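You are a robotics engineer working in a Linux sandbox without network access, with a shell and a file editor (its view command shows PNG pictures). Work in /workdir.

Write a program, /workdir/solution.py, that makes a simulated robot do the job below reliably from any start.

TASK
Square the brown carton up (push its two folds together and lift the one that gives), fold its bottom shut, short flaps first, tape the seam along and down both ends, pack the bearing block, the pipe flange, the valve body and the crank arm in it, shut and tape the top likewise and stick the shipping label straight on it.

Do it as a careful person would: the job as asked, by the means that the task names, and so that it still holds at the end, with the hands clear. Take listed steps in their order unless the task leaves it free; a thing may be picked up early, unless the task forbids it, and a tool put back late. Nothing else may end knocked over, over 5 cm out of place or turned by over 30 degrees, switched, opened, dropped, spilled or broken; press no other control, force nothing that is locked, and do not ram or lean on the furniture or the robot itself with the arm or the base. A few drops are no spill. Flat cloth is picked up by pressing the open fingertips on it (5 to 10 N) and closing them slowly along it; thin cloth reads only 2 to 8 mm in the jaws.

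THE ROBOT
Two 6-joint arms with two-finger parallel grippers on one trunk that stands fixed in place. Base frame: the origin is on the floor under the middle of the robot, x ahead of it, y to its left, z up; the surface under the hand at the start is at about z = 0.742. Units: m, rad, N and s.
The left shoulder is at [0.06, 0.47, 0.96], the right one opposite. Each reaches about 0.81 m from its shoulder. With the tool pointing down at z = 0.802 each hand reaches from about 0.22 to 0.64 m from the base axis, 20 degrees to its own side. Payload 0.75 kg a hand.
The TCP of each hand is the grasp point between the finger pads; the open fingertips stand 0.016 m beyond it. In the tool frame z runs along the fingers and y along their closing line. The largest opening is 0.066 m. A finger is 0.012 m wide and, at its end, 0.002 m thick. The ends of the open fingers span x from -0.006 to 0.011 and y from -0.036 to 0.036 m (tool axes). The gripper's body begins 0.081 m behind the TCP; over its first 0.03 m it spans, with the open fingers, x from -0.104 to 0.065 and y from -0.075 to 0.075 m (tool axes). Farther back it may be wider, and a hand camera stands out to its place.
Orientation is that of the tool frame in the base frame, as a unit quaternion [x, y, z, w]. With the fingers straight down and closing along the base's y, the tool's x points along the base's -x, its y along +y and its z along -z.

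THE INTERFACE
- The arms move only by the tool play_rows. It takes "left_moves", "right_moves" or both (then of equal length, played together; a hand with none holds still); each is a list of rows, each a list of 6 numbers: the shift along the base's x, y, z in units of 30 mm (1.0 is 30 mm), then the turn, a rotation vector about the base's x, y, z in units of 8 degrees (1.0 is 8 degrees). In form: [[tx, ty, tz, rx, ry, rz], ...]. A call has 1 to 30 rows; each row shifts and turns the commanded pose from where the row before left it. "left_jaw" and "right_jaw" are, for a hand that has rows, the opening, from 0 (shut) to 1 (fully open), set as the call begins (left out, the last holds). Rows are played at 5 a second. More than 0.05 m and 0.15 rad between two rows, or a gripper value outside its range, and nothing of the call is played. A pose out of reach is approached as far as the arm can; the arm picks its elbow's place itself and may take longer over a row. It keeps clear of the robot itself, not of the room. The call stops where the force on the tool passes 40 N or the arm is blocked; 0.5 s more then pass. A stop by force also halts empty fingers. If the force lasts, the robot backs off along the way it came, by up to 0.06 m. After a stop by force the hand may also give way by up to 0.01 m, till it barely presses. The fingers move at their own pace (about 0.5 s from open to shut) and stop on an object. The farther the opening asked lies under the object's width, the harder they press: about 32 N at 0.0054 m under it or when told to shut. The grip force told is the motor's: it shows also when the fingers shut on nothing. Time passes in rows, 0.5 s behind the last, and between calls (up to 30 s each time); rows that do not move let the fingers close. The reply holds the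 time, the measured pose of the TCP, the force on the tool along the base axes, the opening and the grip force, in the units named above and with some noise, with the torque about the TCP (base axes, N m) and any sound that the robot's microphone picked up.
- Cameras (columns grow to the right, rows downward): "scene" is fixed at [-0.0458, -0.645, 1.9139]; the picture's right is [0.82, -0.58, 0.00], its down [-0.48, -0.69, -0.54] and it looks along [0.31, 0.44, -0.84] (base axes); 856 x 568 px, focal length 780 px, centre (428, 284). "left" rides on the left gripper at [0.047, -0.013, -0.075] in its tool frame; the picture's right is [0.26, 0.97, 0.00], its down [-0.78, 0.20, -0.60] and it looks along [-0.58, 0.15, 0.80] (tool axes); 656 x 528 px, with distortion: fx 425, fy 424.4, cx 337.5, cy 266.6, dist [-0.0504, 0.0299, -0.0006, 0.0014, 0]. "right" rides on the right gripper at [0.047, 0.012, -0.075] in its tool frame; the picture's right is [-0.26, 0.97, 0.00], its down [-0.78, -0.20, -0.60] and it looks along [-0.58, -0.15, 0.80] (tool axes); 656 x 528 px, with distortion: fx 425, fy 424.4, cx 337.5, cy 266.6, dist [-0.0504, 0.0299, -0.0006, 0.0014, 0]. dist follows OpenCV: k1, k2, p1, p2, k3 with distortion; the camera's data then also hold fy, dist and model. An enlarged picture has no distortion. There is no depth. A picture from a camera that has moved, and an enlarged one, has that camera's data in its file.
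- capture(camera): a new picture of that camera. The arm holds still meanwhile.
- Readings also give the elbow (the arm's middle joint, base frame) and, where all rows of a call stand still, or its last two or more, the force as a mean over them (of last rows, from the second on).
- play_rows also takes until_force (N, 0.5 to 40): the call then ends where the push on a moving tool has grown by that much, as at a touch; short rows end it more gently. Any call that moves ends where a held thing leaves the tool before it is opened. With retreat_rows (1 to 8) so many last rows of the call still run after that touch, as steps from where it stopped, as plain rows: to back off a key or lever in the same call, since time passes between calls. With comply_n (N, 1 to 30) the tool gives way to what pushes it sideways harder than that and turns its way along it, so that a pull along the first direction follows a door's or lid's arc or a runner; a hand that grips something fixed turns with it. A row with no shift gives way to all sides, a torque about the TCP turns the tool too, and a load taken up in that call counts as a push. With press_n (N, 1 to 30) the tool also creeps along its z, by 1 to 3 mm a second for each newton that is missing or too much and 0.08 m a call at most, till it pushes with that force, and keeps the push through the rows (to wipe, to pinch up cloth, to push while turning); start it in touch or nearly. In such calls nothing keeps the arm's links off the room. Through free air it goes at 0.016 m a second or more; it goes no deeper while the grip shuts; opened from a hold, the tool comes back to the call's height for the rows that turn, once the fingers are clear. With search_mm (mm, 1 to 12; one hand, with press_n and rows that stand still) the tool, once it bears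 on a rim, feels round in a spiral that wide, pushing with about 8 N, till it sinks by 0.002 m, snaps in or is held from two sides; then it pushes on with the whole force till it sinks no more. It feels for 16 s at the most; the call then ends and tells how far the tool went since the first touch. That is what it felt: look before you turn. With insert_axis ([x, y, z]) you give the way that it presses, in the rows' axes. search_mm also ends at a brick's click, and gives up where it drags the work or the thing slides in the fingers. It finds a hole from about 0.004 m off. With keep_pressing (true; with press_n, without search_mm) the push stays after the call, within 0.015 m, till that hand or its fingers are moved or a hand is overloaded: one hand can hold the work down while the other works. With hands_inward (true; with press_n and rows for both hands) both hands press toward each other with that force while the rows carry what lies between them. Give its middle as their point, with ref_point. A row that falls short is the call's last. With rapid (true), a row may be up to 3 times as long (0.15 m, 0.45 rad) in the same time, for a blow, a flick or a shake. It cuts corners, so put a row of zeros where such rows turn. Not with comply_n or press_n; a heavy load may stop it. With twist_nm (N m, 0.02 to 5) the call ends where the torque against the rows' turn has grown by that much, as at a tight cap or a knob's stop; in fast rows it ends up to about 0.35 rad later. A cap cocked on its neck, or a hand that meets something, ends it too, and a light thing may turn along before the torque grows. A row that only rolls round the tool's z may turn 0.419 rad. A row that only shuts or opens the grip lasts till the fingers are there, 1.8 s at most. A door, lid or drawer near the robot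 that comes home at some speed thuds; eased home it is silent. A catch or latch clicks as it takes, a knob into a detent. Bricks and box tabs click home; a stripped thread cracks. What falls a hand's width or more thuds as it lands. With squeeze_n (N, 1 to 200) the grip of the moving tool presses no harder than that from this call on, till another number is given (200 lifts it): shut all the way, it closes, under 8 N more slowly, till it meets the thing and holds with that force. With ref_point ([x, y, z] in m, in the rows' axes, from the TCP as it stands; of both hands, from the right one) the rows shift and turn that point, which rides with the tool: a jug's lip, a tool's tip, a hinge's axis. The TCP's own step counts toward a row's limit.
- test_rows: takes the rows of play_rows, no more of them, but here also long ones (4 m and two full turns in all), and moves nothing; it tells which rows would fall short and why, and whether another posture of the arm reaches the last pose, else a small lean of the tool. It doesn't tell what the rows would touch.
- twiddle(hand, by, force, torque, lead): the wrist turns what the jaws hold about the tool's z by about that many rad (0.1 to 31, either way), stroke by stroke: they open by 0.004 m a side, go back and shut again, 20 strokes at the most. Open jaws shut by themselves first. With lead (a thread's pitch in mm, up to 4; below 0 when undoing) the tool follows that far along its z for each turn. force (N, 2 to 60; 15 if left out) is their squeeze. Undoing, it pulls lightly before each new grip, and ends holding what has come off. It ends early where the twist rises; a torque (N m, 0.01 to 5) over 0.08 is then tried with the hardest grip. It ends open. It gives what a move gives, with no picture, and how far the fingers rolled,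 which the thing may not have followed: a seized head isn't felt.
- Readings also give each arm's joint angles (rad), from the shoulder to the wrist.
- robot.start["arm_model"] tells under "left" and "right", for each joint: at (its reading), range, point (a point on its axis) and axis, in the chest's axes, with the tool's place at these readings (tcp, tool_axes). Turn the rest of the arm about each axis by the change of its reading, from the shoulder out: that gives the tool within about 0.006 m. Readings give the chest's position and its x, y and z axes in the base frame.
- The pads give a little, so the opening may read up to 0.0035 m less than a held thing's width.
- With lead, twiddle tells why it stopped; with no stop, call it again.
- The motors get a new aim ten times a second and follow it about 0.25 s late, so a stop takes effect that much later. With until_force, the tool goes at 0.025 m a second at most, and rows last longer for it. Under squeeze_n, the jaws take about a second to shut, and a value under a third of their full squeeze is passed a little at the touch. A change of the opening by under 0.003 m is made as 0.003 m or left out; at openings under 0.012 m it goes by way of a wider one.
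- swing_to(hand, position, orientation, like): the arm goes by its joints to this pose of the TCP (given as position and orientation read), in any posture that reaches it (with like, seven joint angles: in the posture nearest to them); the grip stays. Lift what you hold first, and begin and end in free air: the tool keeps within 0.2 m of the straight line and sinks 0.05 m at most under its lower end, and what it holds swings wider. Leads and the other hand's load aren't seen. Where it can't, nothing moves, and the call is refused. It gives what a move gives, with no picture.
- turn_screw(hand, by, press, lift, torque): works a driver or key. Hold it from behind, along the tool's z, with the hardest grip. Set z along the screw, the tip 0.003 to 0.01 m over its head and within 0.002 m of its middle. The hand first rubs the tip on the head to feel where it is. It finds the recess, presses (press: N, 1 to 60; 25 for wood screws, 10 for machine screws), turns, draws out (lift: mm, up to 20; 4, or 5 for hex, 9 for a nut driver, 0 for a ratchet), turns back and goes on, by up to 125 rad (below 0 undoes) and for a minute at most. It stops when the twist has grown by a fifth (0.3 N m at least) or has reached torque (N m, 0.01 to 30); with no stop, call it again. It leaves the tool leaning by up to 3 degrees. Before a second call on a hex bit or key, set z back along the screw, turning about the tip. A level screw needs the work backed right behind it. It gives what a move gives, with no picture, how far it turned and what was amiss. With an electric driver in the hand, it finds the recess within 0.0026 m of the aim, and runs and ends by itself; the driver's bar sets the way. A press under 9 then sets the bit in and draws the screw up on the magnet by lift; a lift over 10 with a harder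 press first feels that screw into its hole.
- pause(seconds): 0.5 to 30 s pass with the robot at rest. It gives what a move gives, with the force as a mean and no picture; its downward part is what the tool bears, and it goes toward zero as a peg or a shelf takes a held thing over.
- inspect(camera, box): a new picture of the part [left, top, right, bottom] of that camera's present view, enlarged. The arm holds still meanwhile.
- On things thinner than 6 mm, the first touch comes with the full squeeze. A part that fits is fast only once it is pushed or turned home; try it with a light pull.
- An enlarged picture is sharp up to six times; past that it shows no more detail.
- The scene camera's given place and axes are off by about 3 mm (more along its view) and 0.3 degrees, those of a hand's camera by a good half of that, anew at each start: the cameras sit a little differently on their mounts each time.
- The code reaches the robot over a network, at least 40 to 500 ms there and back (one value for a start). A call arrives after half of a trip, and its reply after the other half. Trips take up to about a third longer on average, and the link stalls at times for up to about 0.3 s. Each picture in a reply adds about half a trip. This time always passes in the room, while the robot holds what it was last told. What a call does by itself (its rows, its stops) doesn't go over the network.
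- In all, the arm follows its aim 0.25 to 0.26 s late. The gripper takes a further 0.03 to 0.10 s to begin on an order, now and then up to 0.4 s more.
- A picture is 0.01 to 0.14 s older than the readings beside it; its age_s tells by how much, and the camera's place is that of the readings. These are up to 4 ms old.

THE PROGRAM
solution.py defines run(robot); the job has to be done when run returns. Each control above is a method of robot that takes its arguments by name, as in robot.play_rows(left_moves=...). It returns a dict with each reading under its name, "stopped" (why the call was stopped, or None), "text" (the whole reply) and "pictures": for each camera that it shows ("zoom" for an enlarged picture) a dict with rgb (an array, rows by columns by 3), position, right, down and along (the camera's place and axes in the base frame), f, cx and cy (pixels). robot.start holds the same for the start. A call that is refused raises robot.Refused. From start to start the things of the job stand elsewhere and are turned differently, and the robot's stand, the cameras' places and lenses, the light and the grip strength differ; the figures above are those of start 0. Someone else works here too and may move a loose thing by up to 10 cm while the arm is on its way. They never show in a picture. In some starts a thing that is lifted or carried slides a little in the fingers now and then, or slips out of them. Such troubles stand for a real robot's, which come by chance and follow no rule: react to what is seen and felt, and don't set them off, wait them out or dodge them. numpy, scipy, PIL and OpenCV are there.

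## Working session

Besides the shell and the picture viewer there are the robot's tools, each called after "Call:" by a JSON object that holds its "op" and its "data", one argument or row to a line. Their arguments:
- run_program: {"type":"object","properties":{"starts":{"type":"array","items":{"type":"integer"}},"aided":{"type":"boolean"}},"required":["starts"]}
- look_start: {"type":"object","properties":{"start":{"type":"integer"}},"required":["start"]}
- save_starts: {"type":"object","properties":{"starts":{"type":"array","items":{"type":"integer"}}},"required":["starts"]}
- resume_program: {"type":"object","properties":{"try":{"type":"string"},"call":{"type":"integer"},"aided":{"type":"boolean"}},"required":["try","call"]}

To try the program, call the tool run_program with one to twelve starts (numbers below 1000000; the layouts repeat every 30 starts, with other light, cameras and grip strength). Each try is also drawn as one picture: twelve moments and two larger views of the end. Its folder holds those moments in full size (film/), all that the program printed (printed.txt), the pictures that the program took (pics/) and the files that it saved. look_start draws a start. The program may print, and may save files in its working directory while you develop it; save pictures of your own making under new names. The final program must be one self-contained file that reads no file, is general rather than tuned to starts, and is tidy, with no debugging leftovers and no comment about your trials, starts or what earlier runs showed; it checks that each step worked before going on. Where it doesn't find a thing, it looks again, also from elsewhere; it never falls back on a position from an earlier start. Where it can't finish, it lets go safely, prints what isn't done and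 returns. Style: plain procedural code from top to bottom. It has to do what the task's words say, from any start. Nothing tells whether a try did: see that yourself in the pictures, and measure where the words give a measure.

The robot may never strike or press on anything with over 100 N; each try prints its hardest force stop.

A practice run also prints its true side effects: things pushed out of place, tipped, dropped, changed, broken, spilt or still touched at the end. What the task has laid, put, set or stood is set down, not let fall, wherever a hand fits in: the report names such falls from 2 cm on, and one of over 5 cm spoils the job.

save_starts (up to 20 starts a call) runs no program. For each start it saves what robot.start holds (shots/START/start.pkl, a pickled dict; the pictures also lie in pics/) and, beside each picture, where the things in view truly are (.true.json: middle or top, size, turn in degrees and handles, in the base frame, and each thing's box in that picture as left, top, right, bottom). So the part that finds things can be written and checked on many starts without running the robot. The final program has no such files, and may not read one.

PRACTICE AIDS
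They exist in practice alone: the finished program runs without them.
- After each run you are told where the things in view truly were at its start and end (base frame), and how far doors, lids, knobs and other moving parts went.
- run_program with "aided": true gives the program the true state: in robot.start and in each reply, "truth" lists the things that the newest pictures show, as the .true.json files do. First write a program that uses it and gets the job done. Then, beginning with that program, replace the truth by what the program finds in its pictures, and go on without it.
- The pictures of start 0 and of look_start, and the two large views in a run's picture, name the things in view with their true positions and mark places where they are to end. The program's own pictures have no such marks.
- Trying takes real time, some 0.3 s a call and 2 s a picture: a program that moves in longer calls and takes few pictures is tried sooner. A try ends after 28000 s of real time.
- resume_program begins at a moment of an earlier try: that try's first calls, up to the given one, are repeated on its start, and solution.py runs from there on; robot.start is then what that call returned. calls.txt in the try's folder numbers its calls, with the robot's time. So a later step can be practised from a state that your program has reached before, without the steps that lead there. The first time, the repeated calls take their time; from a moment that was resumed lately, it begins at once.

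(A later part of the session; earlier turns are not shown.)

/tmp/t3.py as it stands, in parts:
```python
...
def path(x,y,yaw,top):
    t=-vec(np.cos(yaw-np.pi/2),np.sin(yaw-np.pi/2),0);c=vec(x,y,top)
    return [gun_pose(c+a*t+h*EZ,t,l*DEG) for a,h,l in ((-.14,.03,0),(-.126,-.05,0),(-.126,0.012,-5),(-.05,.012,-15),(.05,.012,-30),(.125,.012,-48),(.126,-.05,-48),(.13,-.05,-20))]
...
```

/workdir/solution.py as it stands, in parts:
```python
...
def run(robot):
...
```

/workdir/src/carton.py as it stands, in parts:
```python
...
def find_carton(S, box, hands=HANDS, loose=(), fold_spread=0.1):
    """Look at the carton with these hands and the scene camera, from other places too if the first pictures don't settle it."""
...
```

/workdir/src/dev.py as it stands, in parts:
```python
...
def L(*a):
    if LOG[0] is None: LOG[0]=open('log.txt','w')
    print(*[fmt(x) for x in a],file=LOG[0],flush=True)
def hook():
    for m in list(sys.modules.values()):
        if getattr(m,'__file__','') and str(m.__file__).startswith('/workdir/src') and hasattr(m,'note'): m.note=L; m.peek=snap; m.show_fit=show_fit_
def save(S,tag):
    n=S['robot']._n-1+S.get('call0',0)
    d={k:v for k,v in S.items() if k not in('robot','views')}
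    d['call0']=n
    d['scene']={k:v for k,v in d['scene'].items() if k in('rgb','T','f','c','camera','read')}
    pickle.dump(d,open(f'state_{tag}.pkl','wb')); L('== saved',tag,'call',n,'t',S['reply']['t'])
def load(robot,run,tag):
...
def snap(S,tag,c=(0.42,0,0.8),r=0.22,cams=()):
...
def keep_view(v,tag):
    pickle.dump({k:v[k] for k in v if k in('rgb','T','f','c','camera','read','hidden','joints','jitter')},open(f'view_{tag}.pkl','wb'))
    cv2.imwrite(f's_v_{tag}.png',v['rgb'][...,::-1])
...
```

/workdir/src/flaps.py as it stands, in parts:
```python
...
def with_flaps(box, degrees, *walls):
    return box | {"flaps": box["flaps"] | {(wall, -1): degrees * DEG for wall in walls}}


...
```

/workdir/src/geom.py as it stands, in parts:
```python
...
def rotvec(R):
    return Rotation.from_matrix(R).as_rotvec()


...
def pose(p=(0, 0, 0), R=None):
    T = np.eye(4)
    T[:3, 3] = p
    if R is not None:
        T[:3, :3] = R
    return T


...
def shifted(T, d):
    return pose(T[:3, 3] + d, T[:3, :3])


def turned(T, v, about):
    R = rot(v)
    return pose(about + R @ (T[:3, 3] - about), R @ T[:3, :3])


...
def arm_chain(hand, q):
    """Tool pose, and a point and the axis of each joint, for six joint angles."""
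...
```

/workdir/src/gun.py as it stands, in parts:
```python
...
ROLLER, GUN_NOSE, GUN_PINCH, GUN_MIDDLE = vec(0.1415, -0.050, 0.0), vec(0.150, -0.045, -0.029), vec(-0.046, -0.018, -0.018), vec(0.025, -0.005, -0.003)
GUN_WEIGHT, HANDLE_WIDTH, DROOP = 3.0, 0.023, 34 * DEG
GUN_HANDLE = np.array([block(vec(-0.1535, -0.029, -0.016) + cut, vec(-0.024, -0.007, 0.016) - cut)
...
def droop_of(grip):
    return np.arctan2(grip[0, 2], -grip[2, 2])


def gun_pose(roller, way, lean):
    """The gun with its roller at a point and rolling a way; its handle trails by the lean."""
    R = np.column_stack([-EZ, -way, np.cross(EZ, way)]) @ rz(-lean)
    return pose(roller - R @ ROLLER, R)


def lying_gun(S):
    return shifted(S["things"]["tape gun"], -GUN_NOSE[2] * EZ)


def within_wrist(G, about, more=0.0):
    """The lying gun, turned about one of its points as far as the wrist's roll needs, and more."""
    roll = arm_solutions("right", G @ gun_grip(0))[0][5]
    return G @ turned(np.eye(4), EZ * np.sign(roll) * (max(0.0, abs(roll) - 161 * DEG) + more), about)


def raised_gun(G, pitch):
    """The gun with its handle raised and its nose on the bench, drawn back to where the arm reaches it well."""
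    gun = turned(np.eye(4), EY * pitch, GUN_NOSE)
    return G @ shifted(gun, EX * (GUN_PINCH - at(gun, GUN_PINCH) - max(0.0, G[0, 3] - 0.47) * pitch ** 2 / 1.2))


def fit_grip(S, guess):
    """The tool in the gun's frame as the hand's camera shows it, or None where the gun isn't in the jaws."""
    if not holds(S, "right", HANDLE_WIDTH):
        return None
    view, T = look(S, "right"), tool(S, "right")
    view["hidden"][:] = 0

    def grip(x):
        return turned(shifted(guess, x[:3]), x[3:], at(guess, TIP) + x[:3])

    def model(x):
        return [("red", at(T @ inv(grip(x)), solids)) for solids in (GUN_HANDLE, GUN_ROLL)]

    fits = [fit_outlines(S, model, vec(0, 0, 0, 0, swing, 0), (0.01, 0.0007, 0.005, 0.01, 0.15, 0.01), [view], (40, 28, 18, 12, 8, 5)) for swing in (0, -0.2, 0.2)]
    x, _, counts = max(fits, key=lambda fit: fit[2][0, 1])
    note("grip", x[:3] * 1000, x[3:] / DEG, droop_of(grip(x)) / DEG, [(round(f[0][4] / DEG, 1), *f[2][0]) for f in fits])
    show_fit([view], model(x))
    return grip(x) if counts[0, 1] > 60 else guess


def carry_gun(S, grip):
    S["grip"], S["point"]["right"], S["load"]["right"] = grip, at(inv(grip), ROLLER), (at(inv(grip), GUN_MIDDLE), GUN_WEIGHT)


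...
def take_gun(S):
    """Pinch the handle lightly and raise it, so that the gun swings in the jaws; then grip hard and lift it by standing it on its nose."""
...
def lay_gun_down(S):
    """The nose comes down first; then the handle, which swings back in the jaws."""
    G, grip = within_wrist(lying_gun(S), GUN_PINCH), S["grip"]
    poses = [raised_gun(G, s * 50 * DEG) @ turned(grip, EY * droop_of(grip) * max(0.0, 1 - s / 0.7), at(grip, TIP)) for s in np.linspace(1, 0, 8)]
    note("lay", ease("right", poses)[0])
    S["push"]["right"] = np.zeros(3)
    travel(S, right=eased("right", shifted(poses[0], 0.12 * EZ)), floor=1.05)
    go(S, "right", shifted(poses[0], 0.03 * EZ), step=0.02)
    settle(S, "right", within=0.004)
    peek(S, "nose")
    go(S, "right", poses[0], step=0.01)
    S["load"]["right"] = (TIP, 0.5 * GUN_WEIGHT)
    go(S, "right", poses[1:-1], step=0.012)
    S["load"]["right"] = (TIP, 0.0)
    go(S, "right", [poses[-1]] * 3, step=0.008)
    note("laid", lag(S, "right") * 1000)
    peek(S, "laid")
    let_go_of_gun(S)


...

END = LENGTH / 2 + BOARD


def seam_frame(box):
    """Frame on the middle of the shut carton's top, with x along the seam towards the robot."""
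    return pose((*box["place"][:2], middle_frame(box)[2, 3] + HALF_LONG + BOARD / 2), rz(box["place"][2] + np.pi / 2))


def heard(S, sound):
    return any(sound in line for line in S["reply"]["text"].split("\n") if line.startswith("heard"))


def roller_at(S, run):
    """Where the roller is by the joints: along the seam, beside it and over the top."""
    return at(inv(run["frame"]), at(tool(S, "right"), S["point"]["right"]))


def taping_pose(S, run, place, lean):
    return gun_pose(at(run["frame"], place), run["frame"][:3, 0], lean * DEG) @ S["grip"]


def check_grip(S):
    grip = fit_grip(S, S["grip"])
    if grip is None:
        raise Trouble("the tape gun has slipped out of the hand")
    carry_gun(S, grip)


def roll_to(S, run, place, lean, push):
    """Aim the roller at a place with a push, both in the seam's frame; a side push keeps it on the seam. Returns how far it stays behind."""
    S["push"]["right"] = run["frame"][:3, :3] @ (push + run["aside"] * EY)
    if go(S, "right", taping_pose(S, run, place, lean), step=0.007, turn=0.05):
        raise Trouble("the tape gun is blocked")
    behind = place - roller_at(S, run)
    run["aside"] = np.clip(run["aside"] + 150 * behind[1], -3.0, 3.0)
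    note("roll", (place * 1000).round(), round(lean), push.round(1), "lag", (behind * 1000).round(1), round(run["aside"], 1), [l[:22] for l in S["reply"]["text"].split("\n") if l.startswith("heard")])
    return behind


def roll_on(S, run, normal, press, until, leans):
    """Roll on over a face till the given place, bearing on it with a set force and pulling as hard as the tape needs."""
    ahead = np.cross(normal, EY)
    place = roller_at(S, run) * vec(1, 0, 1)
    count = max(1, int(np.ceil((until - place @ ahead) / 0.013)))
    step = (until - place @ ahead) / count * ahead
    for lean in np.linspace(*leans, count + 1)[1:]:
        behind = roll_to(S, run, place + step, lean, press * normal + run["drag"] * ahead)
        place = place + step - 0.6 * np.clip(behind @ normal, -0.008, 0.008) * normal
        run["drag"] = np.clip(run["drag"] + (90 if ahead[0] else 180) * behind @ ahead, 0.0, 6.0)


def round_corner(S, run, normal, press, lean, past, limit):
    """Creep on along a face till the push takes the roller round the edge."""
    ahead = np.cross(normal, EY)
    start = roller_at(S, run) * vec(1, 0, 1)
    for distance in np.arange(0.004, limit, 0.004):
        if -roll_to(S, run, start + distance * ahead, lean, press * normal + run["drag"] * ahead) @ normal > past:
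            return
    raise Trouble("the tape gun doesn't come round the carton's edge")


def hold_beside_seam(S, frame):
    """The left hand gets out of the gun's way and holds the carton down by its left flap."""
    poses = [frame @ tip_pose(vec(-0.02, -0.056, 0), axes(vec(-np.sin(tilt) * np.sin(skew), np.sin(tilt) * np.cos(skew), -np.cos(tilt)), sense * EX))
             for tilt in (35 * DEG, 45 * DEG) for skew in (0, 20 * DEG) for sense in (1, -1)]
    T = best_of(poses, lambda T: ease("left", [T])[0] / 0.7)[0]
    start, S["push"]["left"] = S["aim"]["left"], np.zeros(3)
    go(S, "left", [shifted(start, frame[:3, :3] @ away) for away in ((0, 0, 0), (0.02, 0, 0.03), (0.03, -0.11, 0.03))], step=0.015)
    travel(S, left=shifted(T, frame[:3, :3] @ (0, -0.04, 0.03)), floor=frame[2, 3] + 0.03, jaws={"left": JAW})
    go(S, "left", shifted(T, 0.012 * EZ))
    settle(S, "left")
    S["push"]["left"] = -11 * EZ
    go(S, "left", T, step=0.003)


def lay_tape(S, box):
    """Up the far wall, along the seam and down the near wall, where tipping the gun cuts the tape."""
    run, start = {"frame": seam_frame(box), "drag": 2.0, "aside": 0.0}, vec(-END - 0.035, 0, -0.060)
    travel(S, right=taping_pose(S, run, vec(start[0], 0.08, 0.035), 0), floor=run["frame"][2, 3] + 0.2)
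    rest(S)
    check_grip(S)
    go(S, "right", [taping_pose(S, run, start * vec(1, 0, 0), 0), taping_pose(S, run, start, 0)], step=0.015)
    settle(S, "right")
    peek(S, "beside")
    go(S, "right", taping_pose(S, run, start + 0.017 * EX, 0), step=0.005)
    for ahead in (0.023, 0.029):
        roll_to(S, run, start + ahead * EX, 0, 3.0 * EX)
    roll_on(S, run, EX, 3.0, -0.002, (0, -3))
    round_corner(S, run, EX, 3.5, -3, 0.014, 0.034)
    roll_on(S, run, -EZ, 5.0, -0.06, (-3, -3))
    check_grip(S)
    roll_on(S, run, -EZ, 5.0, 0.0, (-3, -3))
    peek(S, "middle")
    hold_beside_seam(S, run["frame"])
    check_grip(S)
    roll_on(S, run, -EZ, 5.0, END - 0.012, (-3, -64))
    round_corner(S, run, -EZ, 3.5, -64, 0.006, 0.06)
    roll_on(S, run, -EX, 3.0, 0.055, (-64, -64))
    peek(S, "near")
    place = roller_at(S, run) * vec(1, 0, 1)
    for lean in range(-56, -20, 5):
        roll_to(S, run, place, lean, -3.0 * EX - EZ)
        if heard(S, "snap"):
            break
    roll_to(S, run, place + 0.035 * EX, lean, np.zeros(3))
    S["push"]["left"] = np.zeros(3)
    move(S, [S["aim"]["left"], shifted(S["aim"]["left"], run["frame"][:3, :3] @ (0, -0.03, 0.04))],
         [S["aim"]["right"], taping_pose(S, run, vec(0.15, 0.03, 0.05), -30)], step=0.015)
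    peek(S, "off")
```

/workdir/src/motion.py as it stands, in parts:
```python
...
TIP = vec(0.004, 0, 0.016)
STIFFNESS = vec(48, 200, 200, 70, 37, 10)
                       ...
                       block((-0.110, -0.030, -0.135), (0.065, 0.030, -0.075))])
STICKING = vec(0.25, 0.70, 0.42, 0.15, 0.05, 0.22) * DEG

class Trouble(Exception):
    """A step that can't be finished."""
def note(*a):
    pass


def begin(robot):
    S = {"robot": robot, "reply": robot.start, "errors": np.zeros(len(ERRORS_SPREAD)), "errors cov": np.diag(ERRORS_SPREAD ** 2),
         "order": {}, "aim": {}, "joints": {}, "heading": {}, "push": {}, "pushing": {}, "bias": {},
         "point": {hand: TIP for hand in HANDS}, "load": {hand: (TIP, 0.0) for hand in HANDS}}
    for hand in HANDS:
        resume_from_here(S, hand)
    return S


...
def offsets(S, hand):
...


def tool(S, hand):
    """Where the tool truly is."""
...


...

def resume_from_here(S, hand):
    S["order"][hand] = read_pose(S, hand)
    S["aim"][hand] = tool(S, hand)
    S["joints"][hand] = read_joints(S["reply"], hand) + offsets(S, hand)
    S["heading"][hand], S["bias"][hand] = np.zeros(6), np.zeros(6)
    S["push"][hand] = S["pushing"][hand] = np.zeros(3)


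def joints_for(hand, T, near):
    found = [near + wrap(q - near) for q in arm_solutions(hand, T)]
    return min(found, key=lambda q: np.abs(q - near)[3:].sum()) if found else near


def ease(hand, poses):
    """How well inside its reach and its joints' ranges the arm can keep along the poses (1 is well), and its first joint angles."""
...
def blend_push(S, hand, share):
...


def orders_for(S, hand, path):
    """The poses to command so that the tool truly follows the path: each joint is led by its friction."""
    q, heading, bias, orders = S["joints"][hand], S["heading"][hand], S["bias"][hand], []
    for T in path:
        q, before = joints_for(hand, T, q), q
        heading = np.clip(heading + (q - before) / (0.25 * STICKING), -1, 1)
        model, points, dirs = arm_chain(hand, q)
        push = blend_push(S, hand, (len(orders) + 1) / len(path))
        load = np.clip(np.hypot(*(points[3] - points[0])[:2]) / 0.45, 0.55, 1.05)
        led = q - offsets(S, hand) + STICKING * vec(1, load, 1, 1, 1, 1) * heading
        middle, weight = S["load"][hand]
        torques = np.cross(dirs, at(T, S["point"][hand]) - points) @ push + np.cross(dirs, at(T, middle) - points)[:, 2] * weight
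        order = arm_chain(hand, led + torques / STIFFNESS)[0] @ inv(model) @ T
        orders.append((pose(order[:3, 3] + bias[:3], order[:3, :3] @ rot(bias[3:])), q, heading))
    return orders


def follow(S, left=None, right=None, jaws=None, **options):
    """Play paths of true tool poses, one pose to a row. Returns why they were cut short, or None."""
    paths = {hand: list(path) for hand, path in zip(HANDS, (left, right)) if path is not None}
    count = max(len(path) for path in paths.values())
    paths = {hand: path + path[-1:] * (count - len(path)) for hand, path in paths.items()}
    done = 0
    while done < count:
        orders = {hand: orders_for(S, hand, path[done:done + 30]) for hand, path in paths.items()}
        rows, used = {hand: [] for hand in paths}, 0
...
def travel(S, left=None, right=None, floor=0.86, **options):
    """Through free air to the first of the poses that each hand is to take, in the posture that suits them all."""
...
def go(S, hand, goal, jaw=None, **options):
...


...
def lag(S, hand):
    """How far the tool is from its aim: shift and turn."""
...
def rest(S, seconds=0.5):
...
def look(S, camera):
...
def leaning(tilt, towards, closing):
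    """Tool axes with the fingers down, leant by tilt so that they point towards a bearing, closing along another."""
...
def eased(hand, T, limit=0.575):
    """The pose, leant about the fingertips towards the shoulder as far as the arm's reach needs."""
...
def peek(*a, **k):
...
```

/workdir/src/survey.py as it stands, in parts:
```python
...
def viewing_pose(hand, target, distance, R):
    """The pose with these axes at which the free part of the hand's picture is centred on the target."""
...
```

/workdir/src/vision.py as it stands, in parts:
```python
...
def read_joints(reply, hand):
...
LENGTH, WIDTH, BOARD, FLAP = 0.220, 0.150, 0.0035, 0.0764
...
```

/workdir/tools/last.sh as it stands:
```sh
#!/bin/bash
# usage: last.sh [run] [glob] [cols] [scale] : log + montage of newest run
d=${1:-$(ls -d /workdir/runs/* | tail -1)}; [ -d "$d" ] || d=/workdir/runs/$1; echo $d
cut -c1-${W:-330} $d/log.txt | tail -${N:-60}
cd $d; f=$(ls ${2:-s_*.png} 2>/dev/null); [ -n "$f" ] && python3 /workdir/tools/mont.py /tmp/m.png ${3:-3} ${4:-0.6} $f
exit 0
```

```bash
cd /workdir; cp src/motion.py tools/motion_old.py; python3 - <<'EOF'
s=open('src/motion.py').read()
s=s.replace('STICKING = vec(0.25, 0.70, 0.42, 0.15, 0.05, 0.22) * DEG','STICKING = vec(0.28, 0.56, 0.46, 0.15, 0.10, 0.28) * DEG\nELBOW_WEIGHT, WRIST_WEIGHT, HAND_WEIGHT = 3.5, 4.1, 2.8')
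a=s.index('def resume_from_here');b=s.index('def joints_for')
s=s[:a]+'''def resume_from_here(S, hand):
    S["aim"][hand] = tool(S, hand)
    S["joints"][hand] = read_joints(S["reply"], hand) + offsets(S, hand)
    S["heading"][hand], S["bias"][hand] = np.zeros(6), np.zeros(6)
    S["push"][hand] = S["pushing"][hand] = np.zeros(3)
    S["order"][hand] = orders_for(S, hand, [S["aim"][hand]])[0][0]


'''+s[b:]
a=s.index('def orders_for');b=s.index('def follow')
s=s[:a]+'''def orders_for(S, hand, path):
    """The poses to command so that the tool truly follows the path: each soft joint is led by its friction and by what it bears."""
    q, heading, bias, orders = S["joints"][hand], S["heading"][hand], S["bias"][hand], []
    middle, weight = S["load"][hand]
    for T in path:
        q, before = joints_for(hand, T, q), q
        heading = np.clip(heading + (q - before) / (0.25 * STICKING), -1, 1)
        model, points, dirs = arm_chain(hand, q)
        torques = np.cross(dirs, at(T, S["point"][hand]) - points) @ blend_push(S, hand, (len(orders) + 1) / len(path))
        for place, newton, joints in ((points[2], ELBOW_WEIGHT, 2), (points[3], WRIST_WEIGHT, 3), (at(T, -0.1 * EZ), HAND_WEIGHT, 6), (at(T, middle), weight, 6)):
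            torques[:joints] += newton * np.cross(dirs, place - points)[:joints, 2]
        led = q - offsets(S, hand) + torques / STIFFNESS + STICKING * vec(1, (1 + abs(torques[1])) / 4, 1, 1, 1, 1) * heading
        order = arm_chain(hand, led)[0] @ inv(model) @ T
        orders.append((pose(order[:3, 3] + bias[:3], order[:3, :3] @ rot(bias[3:])), q, heading))
    return orders


'''+s[b:]
s=s.replace('''"load": {hand: (TIP, 0.0) for hand in HANDS}}''','''"load": {hand: (TIP, 0.0) for hand in HANDS},
         "things": {}, "solids": {}, "packed": [], "grip": None}''')
open('src/motion.py','w').write(s)
s=open('src/dev.py').read()
s=s.replace('''    return S
def truth''','''    if int(run[:3])<73:
        for h in HANDS:
            S['bias'][h]=np.zeros(6);O=orders_for(S,h,[S['aim'][h]])[0][0];A=S['order'][h]
            S['bias'][h]=np.concatenate([A[:3,3]-O[:3,3],rotvec(O[:3,:3].T@A[:3,:3])])
    S.setdefault('grip',None)
    return S
def truth''')
open('src/dev.py','w').write(s)

s=open('src/gun.py').read()
s=s.replace('''    R = np.column_stack([-EZ, -way, np.cross(EZ, way)]) @ rz(-lean)
''','''    R = np.column_stack([-EZ, -way, np.cross(EZ, way)]) @ rot(HUB_FIRST) @ rz(-lean)
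''')
s=s.replace('''GUN_WEIGHT, HANDLE_WIDTH, DROOP =''','''HUB_FIRST = vec(0, 2.5, 0) * DEG
GUN_WEIGHT, HANDLE_WIDTH, DROOP =''')
a=s.index('def round_corner');b=s.index('def hold_beside_seam')
s=s[:a]+'''def round_far_edge(S, run):
    """Creep on up the wall till the push takes the roller round the edge."""
    start = roller_at(S, run) * vec(1, 0, 1)
    for distance in np.arange(0.004, 0.034, 0.004):
        if roll_to(S, run, start + distance * EZ, -3, 3.5 * EX + run["drag"] * EZ)[0] < -0.014:
            return
    raise Trouble("the tape gun doesn't come round the carton's edge")


def round_near_edge(S, run, press):
    """Roll on while the handle comes down ahead; the gun's give in the jaws tells how hard it bears. Then sink over the edge."""
    start = roller_at(S, run)
    for along in np.concatenate([np.linspace(start[0], END - 0.012, 9)[1:], END + np.arange(-0.006, 0.02, 0.006)]):
        lean = np.interp(along, (start[0], END - 0.012), (-3, NEAR_LEAN))
        behind = roll_to(S, run, vec(along, 0, start[2] - 0.001 - 0.009 * np.sin(lean * DEG) ** 2), lean, -press * EZ)
        press = np.clip(press - 300 * behind[2], 2.0, 10.0)
        if along > END and behind[2] > 0.005:
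            break
    run["drag"] = press - 3.0
    roll_to(S, run, vec(END + 0.016, 0, start[2] - 0.018), NEAR_LEAN, -run["drag"] * EZ - EX)


'''+s[b:]
s=s.replace('END = LENGTH / 2 + BOARD\n','END, NEAR_LEAN = LENGTH / 2 + BOARD, -64\n')
s=s.replace('''    round_corner(S, run, EX, 3.5, -3, 0.014, 0.034)
    roll_on(S, run, -EZ, 5.0, -0.06, (-3, -3))
    check_grip(S)
    roll_on(S, run, -EZ, 5.0, 0.0, (-3, -3))
''','''    round_far_edge(S, run)
    run["drag"] = 0.5
    roll_on(S, run, -EZ, 7.0, 0.0, (-3, -3))
''')
s=s.replace('''    roll_on(S, run, -EZ, 5.0, END - 0.012, (-3, -64))
    round_corner(S, run, -EZ, 3.5, -64, 0.006, 0.06)
    roll_on(S, run, -EX, 3.0, 0.055, (-64, -64))
''','''    round_near_edge(S, run, 6.0)
    roll_on(S, run, -EX, 3.0, 0.055, (NEAR_LEAN, NEAR_LEAN))
''')
s=s.replace('behind @ ahead, 0.0, 6.0)','behind @ ahead, -2.0 * abs(ahead[2]), 7.0)').replace('"drag": 2.0','"drag": 1.0')
s=s.replace('''note("roll", (place * 1000).round(), round(lean), push.round(1), "lag", (behind * 1000).round(1), round(run["aside"], 1), [l[:22] for''','''note("r %d %d L%d P %.1f %.1f %.1f lag %.0f %.0f %.0f" % (*place[::2] * 1000, lean, push[0], run["aside"], push[2], *behind * 1000), *[l[7:22] for''')
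s=s.replace('''[(round(f[0][4] / DEG, 1), *f[2][0]) for f in fits])''','''[(round(f[0][4] / DEG, 1), *f[2][0].tolist()) for f in fits])''')
open('src/gun.py','w').write(s)
EOF
cat > /tmp/t.py <<'EOF'
import sys; sys.path[:0]=['/workdir/src','/workdir/tools']
from gun import *
G=gun_pose(np.zeros(3),-EX,0);print('hub dir',G[:3,2]);G=gun_pose(np.zeros(3),-EX,-64*DEG);print(G[:3,2])
EOF
python3 /tmp/t.py
```

```text
hub dir [ 0.         -0.99904822 -0.04361939]
[ 0.         -0.99904822 -0.04361939]
```

```bash
cd /workdir; python3 - <<'EOF'
s=open('src/gun.py').read()
s=s.replace('HUB_FIRST = vec(0, 2.5, 0) * DEG\n','')
a=s.index('def gun_pose');b=s.index('def lying_gun')
s=s[:a]+s[b:]
a=s.index('def taping_pose');b=s.index('def check_grip')
s=s[:a]+'''def taping_pose(S, run, place, lean):
    """The tool with the roller at a place in the seam's frame and the handle trailing by the lean; the roller's free end bears first."""
    R = rot(np.cross(EY, run["normal"]) * 2.5 * DEG) @ np.column_stack([-EZ, -EX, EY]) @ rz(-lean * DEG)
    return run["frame"] @ pose(place - R @ ROLLER, R) @ S["grip"]


'''+s[b:]
s=s.replace('''    ahead = np.cross(normal, EY)
    place = roller_at''','''    ahead, run["normal"] = np.cross(normal, EY), normal
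    place = roller_at''')
s=s.replace('''    run["drag"] = press - 3.0
''','''    run["drag"], run["normal"] = press - 3.0, -EX
''')
s=s.replace('''"drag": 1.0, "aside"''','''"normal": EX, "drag": 1.0, "aside"''')
s=s.replace('''    start = roller_at(S, run) * vec(1, 0, 1)
    for distance in np.arange(0.004, 0.034''','''    start, run["normal"] = roller_at(S, run) * vec(1, 0, 1), EX - EZ
    for distance in np.arange(0.004, 0.034''')
open('src/gun.py','w').write(s)
EOF
cat > solution.py <<'EOF'
import sys; sys.path[:0]=['/workdir/src','/workdir/tools']
from gun import *
from dev import *
import gun
hook()
def run(robot):
    S=load(robot,'071_start8','gun');L(S['bias'])
    box=S['box']
    def pk(S,tag):
        rr=snap(S,tag,c=at(tool(S,'right'),S['point']['right'])+0.03*EZ,r=0.14);g=[t for t in rr['truth'] if 'gun' in t['name']]
        L('   ',[(t['centre'],t['yaw'],t['tilt']) for t in g],(tool(S,'right')@inv(S['grip']))[:3,3] if S.get('grip') is not None else '',lag(S,'right')[:3]*1000,S['bias']['right'][:3]*1000)
    gun.peek=pk
    lay_tape(S,box)
    save(S,'cut')
    lay_gun_down(S)
    box=find_carton(S,box)
    save(S,'taped')
    for h in HANDS: keep_view(look(S,h),h)
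    snap(S,'end',c=(.4,-.1,.8),r=.25)
EOF
```

```text
(no output)
```

Call:
{"op": "resume_program", "data": {
  "try": "071_start8",
  "call": 614,
  "aided": true
}}

```text
start 8: the program ran to its end; ended at 993 s after 79 calls; force stops 0; side effects: none; picture: runs/073_start8/film.png
truly, at the start (base frame, m): brown carton middle [0.447, 0.015, 0.744], turned -75.0 degrees; bearing block middle [0.4, 0.297, 0.754], turned 110.0 degrees; brown carton inside top [0.404, 0.003, 0.82], turned -75.0 degrees; pipe flange middle [0.323, -0.298, 0.757], turned 79.0 degrees; valve body middle [0.474, 0.313, 0.757], turned -98.0 degrees; crank arm middle [0.445, -0.506, 0.752], turned -4.0 degrees; shipping label middle [0.586, 0.265, 0.815], turned -107.0 degrees; brown carton back bottom flap middle [0.4, -0.153, 0.753], turned to 0.0 degrees (shut 90.0, open 0.0); brown carton front bottom flap middle [0.361, -0.008, 0.744], turned to 0.0 degrees (shut 90.0, open 0.0); brown carton left wall middle [0.438, 0.049, 0.75], turned to 2.0 degrees (shut 90.0, open 0.0); brown carton left bottom flap middle [0.356, 0.027, 0.75], turned to 0.0 degrees (shut 90.0, open 0.0); brown carton back wall middle [0.485, -0.13, 0.753], turned to 178.0 degrees (shut 90.0, open 0.0); brown carton left top flap middle [0.52, 0.07, 0.75], turned to 0.0 degrees (shut 90.0, open 0.0); label feeder middle [0.611, 0.258, 0.777], turned -107.0 degrees; brown carton front top flap middle [0.533, 0.037, 0.744], turned to 0.0 degrees (shut 90.0, open 0.0); brown carton back top flap middle [0.571, -0.107, 0.753], turned to 0.0 degrees (shut 90.0, open 0.0)
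truly, at the end (base frame, m): brown carton middle [0.403, 0.045, 0.794], turned -19.0 degrees; shipping label middle [0.586, 0.265, 0.815], turned -107.0 degrees; brown carton left top flap middle [0.306, -0.004, 0.841], turned to 90.0 degrees (shut 90.0, open 0.0); brown carton back top flap middle [0.362, -0.063, 0.845], turned to 90.3 degrees (shut 90.0, open 0.0); brown carton front top flap middle [0.39, 0.009, 0.845], turned to 90.3 degrees (shut 90.0, open 0.0); brown carton left wall middle [0.27, 0.009, 0.794], turned to 91.4 degrees (shut 90.0, open 0.0); brown carton back wall middle [0.35, -0.099, 0.794], turned to 88.6 degrees (shut 90.0, open 0.0); brown carton right top flap middle [0.446, -0.049, 0.841], turned to 90.0 degrees (shut 90.0, open 0.0); brown carton left bottom flap middle [0.306, -0.004, 0.747], turned to 89.7 degrees (shut 90.0, open 0.0); brown carton back bottom flap middle [0.362, -0.063, 0.744], turned to 90.0 degrees (shut 90.0, open 0.0); brown carton right wall middle [0.482, -0.063, 0.794], turned to 91.4 degrees (shut 90.0, open 0.0)
truly, parts that move: brown carton back bottom flap turns from 90 (shut) to 0 (open) degrees: 0 at the start, 0 to 90 on the way, 90 at the end; brown carton front bottom flap turns from 90 (shut) to 0 (open) degrees: 0 at the start, 0 to 0 on the way, 0 at the end; brown carton left wall turns from 90 (shut) to 0 (open) degrees: 2 at the start, 2 to 91.4 on the way, 91.4 at the end; brown carton left bottom flap turns from 90 (shut) to 0 (open) degrees: 0 at the start, 0 to 89.7 on the way, 89.7 at the end; brown carton back wall turns from 90 (shut) to 0 (open) degrees: 178 at the start, 88.6 to 178 on the way, 88.6 at the end; brown carton left top flap turns from 90 (shut) to 0 (open) degrees: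 0 at the start, 0 to 90.2 on the way, 90 at the end; brown carton front top flap turns from 90 (shut) to 0 (open) degrees: 0 at the start, 0 to 90.3 on the way, 90.3 at the end; brown carton back top flap turns from 90 (shut) to 0 (open) degrees: 0 at the start, 0 to 90.3 on the way, 90.3 at the end
```

```bash
cd /workdir; N=110 W=200 tools/last.sh "" 's_*.png' 4 0.55
```

```text
/workdir/runs/073_start8
{'left': [-0.0063, 0.005, -0.0228, -0.0335, -0.0183, 0.0263], 'right': [0.0049, -0.0046, -0.0279, -0.0177, 0.0555, 0.0119]}
grip [-0.7258, 0.2801, 0.7411] [0.047, 0.6945, -0.1215] 33.3054 [[0.7, 328, 94], [-0.3, 320, 89], [2.0, 318, 94]]
beside carton [0.406, 0.04, 0.794] -19.0 90 ftf=90.3 kbf=90 ktf=90.3 kw=88.7 ltf=90.2 lw=91.3 rbf=89.7 rtf=90.2 rw=91.3
    [[[0.568, -0.098, 0.929], -175.0, 90]] [0.5718, -0.1005, 0.9273] [-0.6373, -0.0634, 0.8875] [-2.7168, -4.9821, -23.6347]
r -125 -60 L0 P 3.0 -0.0 0.0 lag -5 -0 -2 rip
r -119 -60 L0 P 3.0 -0.1 0.0 lag -5 -0 -2
r -114 -46 L0 P 3.0 -0.1 1.0 lag -6 -0 -2 snap, rip
r -110 -35 L-1 P 3.0 -0.1 0.6 lag -5 -0 -2 rip
r -108 -24 L-1 P 3.0 -0.3 0.3 lag -5 -2 1
r -105 -13 L-2 P 3.0 -0.5 0.4 lag -4 -1 0 rip
r -102 -1 L-3 P 3.0 -0.7 0.4 lag -4 -1 -1
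r -99 2 L-3 P 3.5 1.3 0.3 lag -37 13 -10 rip
r -49 12 L-3 P 0.5 1.1 -7.0 lag -4 -2 0 rip
r -37 11 L-3 P 0.2 0.7 -7.0 lag 4 -3 0
r -24 11 L-3 P 0.6 0.5 -7.0 lag -0 -1 1 rip
r -12 11 L-3 P 0.5 0.5 -7.0 lag 1 -0 0 rip
r 0 11 L-3 P 0.6 0.5 -7.0 lag -1 0 -0 rip
middle carton [0.406, 0.04, 0.794] -19.0 90 ftf=90.3 kbf=90 ktf=90.3 kw=88.7 lbf=89.7 ltf=90.2 lw=91.3 rbf=89.7 rtf=90.3 rw=91.3
    [[[0.417, -0.053, 1.002], 8.0, 91]] [0.4214, -0.0543, 1.0021] [1.0755, -0.1674, -0.3195] [-2.7168, -4.9821, -23.6347]
grip [-1.8591, 0.1483, -1.1328] [0.1148, 0.7929, 0.0379] 32.5126 [[0.3, 330, 101], [-0.1, 331, 101], [0.8, 326, 107]]
r 18 8 L-10 P -0.0 0.3 -6.0 lag 2 -1 -2
r 30 7 L-18 P -0.0 0.4 -6.5 lag 0 1 -3 rip
r 41 7 L-25 P -0.0 0.5 -7.3 lag 2 0 -3 rip
r 53 6 L-33 P -0.0 0.8 -8.3 lag -3 2 -0
r 65 4 L-41 P -0.0 0.7 -8.5 lag -6 -0 5 rip
r 77 3 L-48 P -0.0 0.7 -6.9 lag -5 -0 7
r 89 2 L-56 P -0.0 0.7 -4.7 lag -4 0 8
r 101 1 L-64 P -0.0 0.3 -2.5 lag -0 -2 4
r 107 1 L-64 P -0.0 0.1 -2.0 lag 0 -1 2
r 113 1 L-64 P -0.0 -0.1 -2.0 lag -1 -1 1
r 119 1 L-64 P -0.0 -0.0 -2.0 lag -4 0 1
r 125 1 L-64 P -0.0 -0.4 -2.0 lag -3 -2 8
r 129 -8 L-64 P -1.0 -0.6 1.0 lag 5 -1 -10
r 124 -9 L-64 P -3.0 -0.3 1.0 lag 10 2 -22
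r 119 -20 L-64 P -3.0 -0.2 -2.9 lag 21 1 -18
r 114 -32 L-64 P -3.0 -0.1 -6.1 lag 15 1 -5
r 109 -43 L-64 P -3.0 -0.0 -7.0 lag 12 0 -3
r 105 -55 L-64 P -3.0 0.1 -7.0 lag 13 0 -6
near carton [0.406, 0.041, 0.794] -20.0 90 ftf=90.3 kbf=90 ktf=90.3 kw=88.6 lbf=89.7 ltf=90 lw=91.4 rbf=89.7 rtf=90 rw=91.4
    [[[0.185, 0.022, 0.924], -28.0, 76]] [0.1951, 0.0254, 0.9034] [-12.2919, 0.8445, -4.0615] [-2.7168, -4.9821, -23.6347]
r 92 -49 L-56 P -3.0 -0.4 -1.0 lag 24 -3 -13
r 92 -49 L-51 P -3.0 -0.6 -1.0 lag 26 -1 -16
r 92 -49 L-46 P -3.0 -0.6 -1.0 lag 29 -0 -18
r 92 -49 L-41 P -3.0 -0.5 -1.0 lag 30 1 -21
r 92 -49 L-36 P -3.0 -0.1 -1.0 lag 33 3 -24
r 92 -49 L-31 P -3.0 0.6 -1.0 lag 35 5 -26
r 92 -49 L-26 P -3.0 1.6 -1.0 lag 40 7 -30
r 92 -49 L-21 P -3.0 2.8 -1.0 lag 43 8 -32
r 127 -49 L-21 P 0.0 3.0 0.0 lag 18 9 -21
off carton [0.403, 0.045, 0.794] -19.0 90 ftf=90.3 kbf=90 ktf=90.3 kw=88.6 ltf=90 lw=91.4 rbf=89.7 rtf=90 rw=91.4
    [[[0.195, -0.024, 1.042], -47.0, 75]] [0.2063, -0.0104, 1.0395] [-0.8213, 0.8493, 4.9372] [-2.7168, -4.9821, -23.6347]
== saved cut call 675 t 962.0
lay 0.3605
nose carton [0.403, 0.045, 0.794] -19.0 90 ftf=90.3 kbf=90 ktf=90.3 kw=88.6 ltf=90 lw=91.4 rbf=89.7 rtf=90
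    [[[0.481, -0.381, 0.898], -14.0, 64]] [0.4876, -0.3843, 0.9066] [0.1592, -0.0187, -3.4072] [-2.7168, -4.9821, -23.6347]
laid [-0.1443, -0.7653, -2.0075, 5.3108, -5.9561, 5.8988]
laid carton [0.403, 0.045, 0.794] -19.0 90 ftf=90.3 kbf=90 ktf=90.3 kw=88.6 ltf=90 lw=91.4 rbf=89.7 rtf=90
    [[[0.528, -0.389, 0.773], -12.0, 4]] [0.5271, -0.3915, 0.7416] [-0.1443, -0.7653, -2.0075] [-2.7168, -4.9821, -23.6347]
carton fit [0.3797, -0.0298] 71.5674 88.6107 [] 0.8775
== saved taped call 690 t 991.6
end carton [0.403, 0.045, 0.794] -19.0 90 ftf=90.3 kbf=90 ktf=90.3 kw=88.6 lbf=89.7 ltf=90 lw=91.4 rtf=90 rw=91.4
```

View /tmp/m.png

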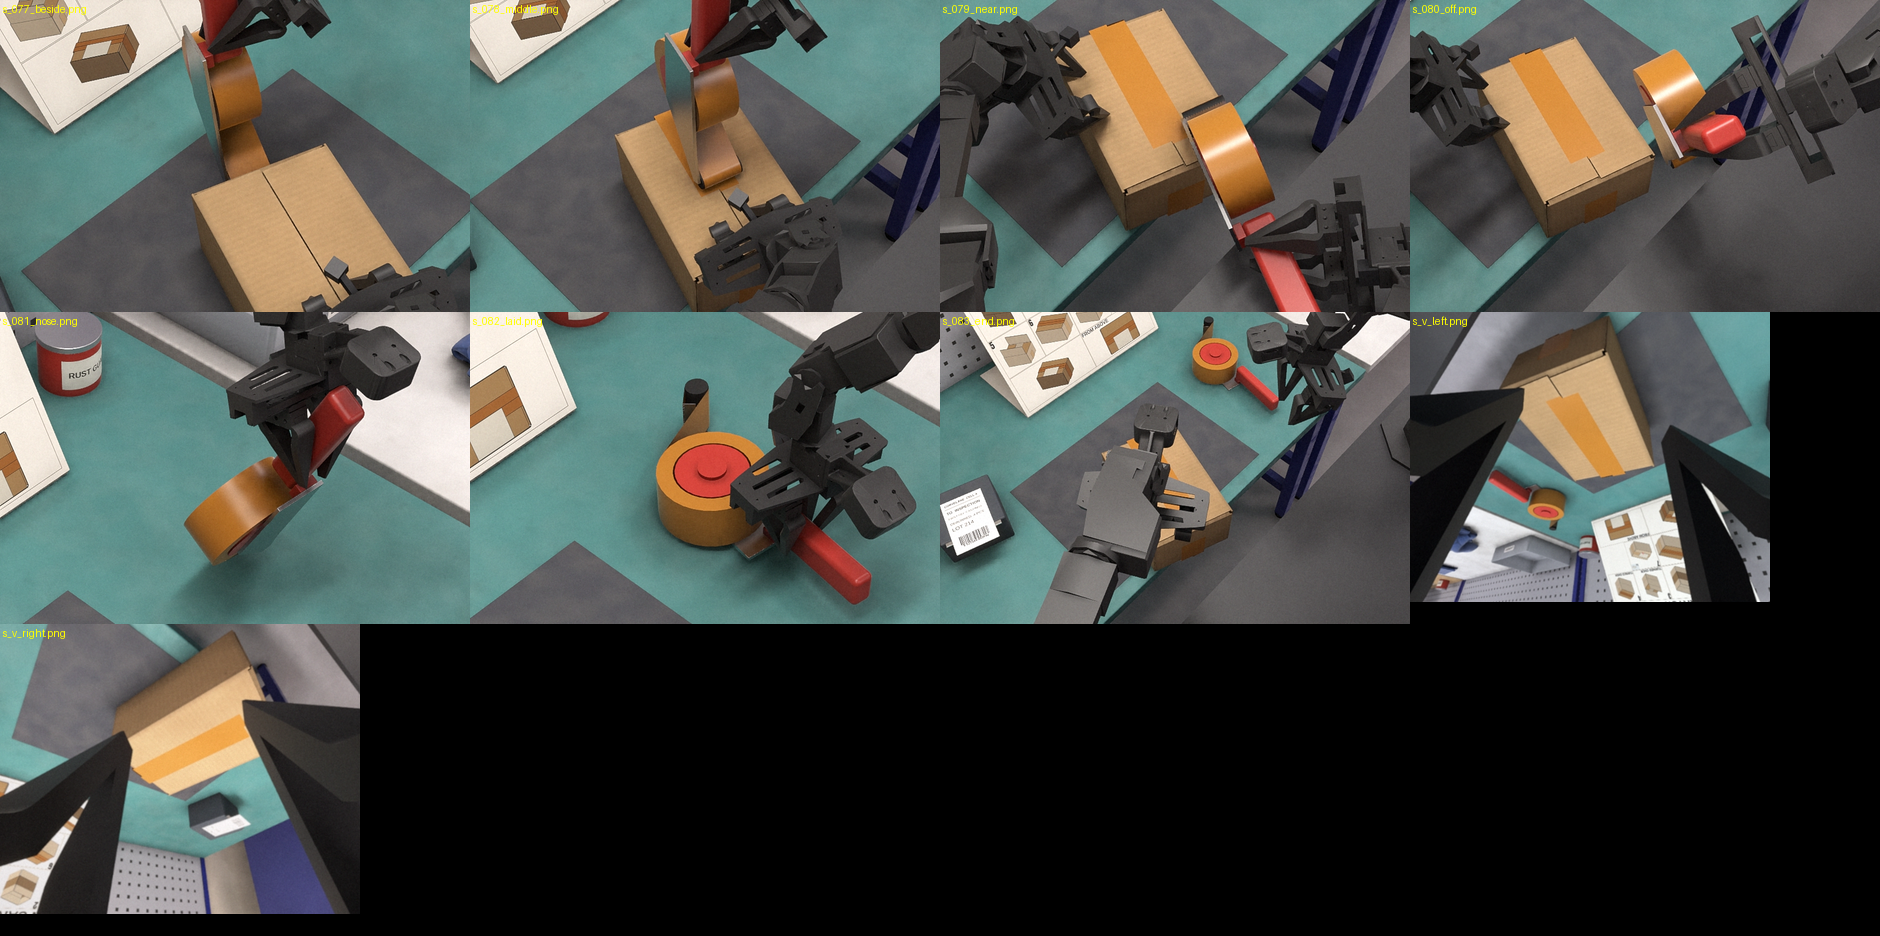

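```bash
cd /workdir
python3 - <<'EOF'
s=open('src/gun.py').read()
s=s.replace('3.0, 0.023, 34 * DEG','3.0, 0.023, 39 * DEG')
s=s.replace('run["aside"] + 150 * behind[1], -3.0, 3.0)','run["aside"] + 100 * behind[1], -1.0, 1.0)')
a=s.index('def round_far_edge');b=s.index('def hold_beside_seam')
s=s[:a]+'''def round_far_edge(S, run):
    """The light push rolls the roller over the edge as it rises; then it bears on the top."""
    along, run["normal"] = roller_at(S, run)[0], EX - EZ
    for height, push in ((0.001, (1.5, 0, 0)), (0.006, (1.2, 0, 0)), (0.011, (1.0, 0, 0)), (0.015, (0.8, 0, 0))):
        behind = roll_to(S, run, vec(along, 0, height), -3, vec(*push) + run["drag"] * EZ)
        run["drag"] = np.clip(run["drag"] + 250 * behind[2], -2.0, 5.0)
    run["normal"], run["drag"] = -EZ, 0.4
    roll_to(S, run, vec(0.006 - END, 0, 0.013), -3, 0.5 * EX - 1.5 * EZ)


def round_near_edge(S, run):
    """Bring the handle down ahead, with the roller at the height of the top and barely bearing; then sink over the edge."""
    start, press = roller_at(S, run), 4.0
    for share in np.linspace(0, 1, 7)[1:]:
        behind = roll_to(S, run, vec(start[0] + share * (END - 0.004 - start[0]), 0, start[2] - 0.002 * share), -14 + share * (NEAR_LEAN + 14), -press * EZ)
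        press = np.clip(press - 0.4 - 300 * behind[2], 0.5, 4.5)
    for place, push in (((0.005, 0, 0.009), (0, 0, 0)), ((0.012, 0, 0.004), (0, 0, 0)), ((0.014, 0, -0.003), (-0.7, 0, 0.5))):
        behind = roll_to(S, run, vec(*place) + (END, 0, start[2] - ROLLER_RADIUS), NEAR_LEAN, vec(*push) - press * EZ)
        press, run["normal"] = np.clip(press - 0.4 - 200 * behind[2], -1.0, 3.0), -EX - EZ
    run["drag"] = press


'''+s[b:]
a=s.index('    go(S, "right", taping_pose(S, run, start + 0.017');b=s.index('    roll_to(S, run, place + 0.035')
s=s[:a]+'''    go(S, "right", taping_pose(S, run, start + 0.017 * EX, 0), step=0.005)
    for ahead in (0.023, 0.027):
        roll_to(S, run, start + ahead * EX, 0, 1.7 * EX)
    roll_on(S, run, EX, 1.7, -0.004, (0, -3))
    round_far_edge(S, run)
    roll_on(S, run, -EZ, 5.0, 0.0, (-3, -3))
    peek(S, "middle")
    hold_beside_seam(S, run["frame"])
    check_grip(S)
    roll_on(S, run, -EZ, 5.0, END - 0.022, (-3, -14))
    round_near_edge(S, run)
    peek(S, "edge")
    roll_on(S, run, -EX, 2.0, 0.055, (NEAR_LEAN, NEAR_LEAN))
    peek(S, "near")
    place = roller_at(S, run) * vec(1, 0, 1)
    for lean in range(-56, -20, 5):
        roll_to(S, run, place, lean, -2.0 * EX - run["drag"] * EZ)
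        if heard(S, "snap"):
            break
'''+s[b:]
s=s.replace('GUN_WEIGHT, HANDLE_WIDTH, DROOP = 3.0,','GUN_WEIGHT, ROLLER_RADIUS, HANDLE_WIDTH, DROOP = 3.0, 0.012,').replace('BOARD, -64','BOARD, -66')
a=s.index('    G, grip = within_wrist(lying');b=s.index('    go(S, "right", shifted(poses[0], 0.03')
s=s[:a]+'''    G, S["push"]["right"] = within_wrist(lying_gun(S), GUN_PINCH), np.zeros(3)
    travel(S, right=eased("right", shifted(raised_gun(G, 62 * DEG) @ S["grip"], 0.09 * EZ)), floor=1.05)
    rest(S)
    grip = check_grip(S)
    poses = [raised_gun(G, s * 55 * DEG) @ turned(grip, EY * droop_of(grip) * max(0.0, 1 - s / 0.7), at(grip, TIP)) for s in np.linspace(1, 0, 8)]
    note("lay", ease("right", poses)[0])
'''+s[b:]
s=s.replace('''        raise Trouble("the tape gun has slipped out of the hand")
    carry_gun(S, grip)
''','''        raise Trouble("the tape gun has slipped out of the hand")
    carry_gun(S, grip)
    return grip
''')
open('src/gun.py','w').write(s)
EOF
cat > solution.py <<'EOF'
import sys; sys.path[:0]=['/workdir/src','/workdir/tools']
from gun import *
from dev import *
import gun
hook()
def run(robot):
    S=load(robot,'069_start8','long')
    box=S['box']
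    def pk(S,tag):
        if tag in('swung','stood','nose'): return
        rr=snap(S,tag,c=at(tool(S,'right'),S['point']['right'])+0.03*EZ,r=0.14);g=[t for t in rr['truth'] if 'gun' in t['name']]
        L('   ',[(t['centre'],t['yaw'],t['tilt']) for t in g],(tool(S,'right')@inv(S['grip']))[:3,3] if S.get('grip') is not None else '',lag(S,'right')[:3]*1000,S['bias']['right'][:3]*1000)
    gun.peek=pk
    import dev; dev.angles=lambda *a:None
    box=find_carton(S,with_flaps(box,90,*WALLS),hands=['right'])
    take_gun(S)
    save(S,'gun')
    lay_tape(S,box)
    save(S,'cut')
    lay_gun_down(S)
    box=find_carton(S,box)
    save(S,'taped')
    for h in HANDS: keep_view(look(S,h),h)
    F=seam_frame(box)
    travel(S,right=viewing_pose('right',at(F,(-.11,0,-.04)),0.27,leaning(15*DEG,100*DEG,0)),floor=.95);rest(S);keep_view(look(S,'right'),'far')
EOF
```

```text
(no output)
```

Call:
{"op": "resume_program", "data": {
  "try": "069_start8",
  "call": 594,
  "aided": true
}}

```text
start 8: the program crashed; ended at 996 s after 104 calls; force stops 0; side effects: none; picture: runs/074_start8/film.png
truly, at the start (base frame, m): brown carton middle [0.447, 0.015, 0.744], turned -75.0 degrees; bearing block middle [0.4, 0.297, 0.754], turned 110.0 degrees; brown carton inside top [0.404, 0.003, 0.82], turned -75.0 degrees; pipe flange middle [0.323, -0.298, 0.757], turned 79.0 degrees; valve body middle [0.474, 0.313, 0.757], turned -98.0 degrees; crank arm middle [0.445, -0.506, 0.752], turned -4.0 degrees; shipping label middle [0.586, 0.265, 0.815], turned -107.0 degrees; brown carton back bottom flap middle [0.4, -0.153, 0.753], turned to 0.0 degrees (shut 90.0, open 0.0); brown carton front bottom flap middle [0.361, -0.008, 0.744], turned to 0.0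 degrees (shut 90.0, open 0.0); brown carton left wall middle [0.438, 0.049, 0.75], turned to 2.0 degrees (shut 90.0, open 0.0); brown carton left bottom flap middle [0.356, 0.027, 0.75], turned to 0.0 degrees (shut 90.0, open 0.0); brown carton back wall middle [0.485, -0.13, 0.753], turned to 178.0 degrees (shut 90.0, open 0.0); brown carton left top flap middle [0.52, 0.07, 0.75], turned to 0.0 degrees (shut 90.0, open 0.0); label feeder middle [0.611, 0.258, 0.777], turned -107.0 degrees; brown carton front top flap middle [0.533, 0.037, 0.744], turned to 0.0 degrees (shut 90.0, open 0.0); brown carton back top flap middle [0.571, -0.107, 0.753], turned to 0.0 degrees (shut 90.0, open 0.0)
truly, at the end (base frame, m): brown carton middle [0.403, 0.049, 0.794], turned -19.0 degrees; shipping label middle [0.586, 0.265, 0.815], turned -107.0 degrees; brown carton left top flap middle [0.306, 0.001, 0.841], turned to 90.0 degrees (shut 90.0, open 0.0); brown carton back top flap middle [0.361, -0.059, 0.845], turned to 90.2 degrees (shut 90.0, open 0.0); brown carton front top flap middle [0.39, 0.013, 0.845], turned to 90.3 degrees (shut 90.0, open 0.0); brown carton left wall middle [0.27, 0.014, 0.794], turned to 91.3 degrees (shut 90.0, open 0.0); brown carton back wall middle [0.348, -0.095, 0.794], turned to 88.7 degrees (shut 90.0, open 0.0); brown carton right top flap middle [0.445, -0.046, 0.841], turned to 90.0 degrees (shut 90.0, open 0.0); brown carton left bottom flap middle [0.306, 0.001, 0.747], turned to 89.7 degrees (shut 90.0, open 0.0); brown carton back bottom flap middle [0.361, -0.059, 0.744], turned to 90.0 degrees (shut 90.0, open 0.0); brown carton right wall middle [0.481, -0.06, 0.794], turned to 91.3 degrees (shut 90.0, open 0.0)
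truly, parts that move: brown carton back bottom flap turns from 90 (shut) to 0 (open) degrees: 0 at the start, 0 to 90 on the way, 90 at the end; brown carton front bottom flap turns from 90 (shut) to 0 (open) degrees: 0 at the start, 0 to 0 on the way, 0 at the end; brown carton left wall turns from 90 (shut) to 0 (open) degrees: 2 at the start, 2 to 91.3 on the way, 91.3 at the end; brown carton left bottom flap turns from 90 (shut) to 0 (open) degrees: 0 at the start, 0 to 89.7 on the way, 89.7 at the end; brown carton back wall turns from 90 (shut) to 0 (open) degrees: 178 at the start, 88.7 to 178 on the way, 88.7 at the end; brown carton left top flap turns from 90 (shut) to 0 (open) degrees: 0 at the start, 0 to 90.2 on the way, 90 at the end; brown carton front top flap turns from 90 (shut) to 0 (open) degrees: 0 at the start, 0 to 90.3 on the way, 90.3 at the end; brown carton back top flap turns from 90 (shut) to 0 (open) degrees: 0 at the start, 0 to 90.3 on the way, 90.2 at the end
Traceback (most recent call last):
  File "solution.py", line 25, in run
    travel(S,right=viewing_pose('right',at(F,(-.11,0,-.04)),0.27,leaning(15*DEG,100*DEG,0)),floor=.95);rest(S);keep_view(look(S,'right'),'far')
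    ~~~~~~^^^^^^^^^^^^^^^^^^^^^^^^^^^^^^^^^^^^^^^^^^^^^^^^^^^^^^^^^^^^^^^^^^^^^^^^^^^^^^^^^^^^^^^^^^^^
  File "/workdir/src/motion.py", line 255, in travel
    raise Trouble("the %s hand can't reach its work" % hand)
motion.Trouble: the right hand can't reach its work
```

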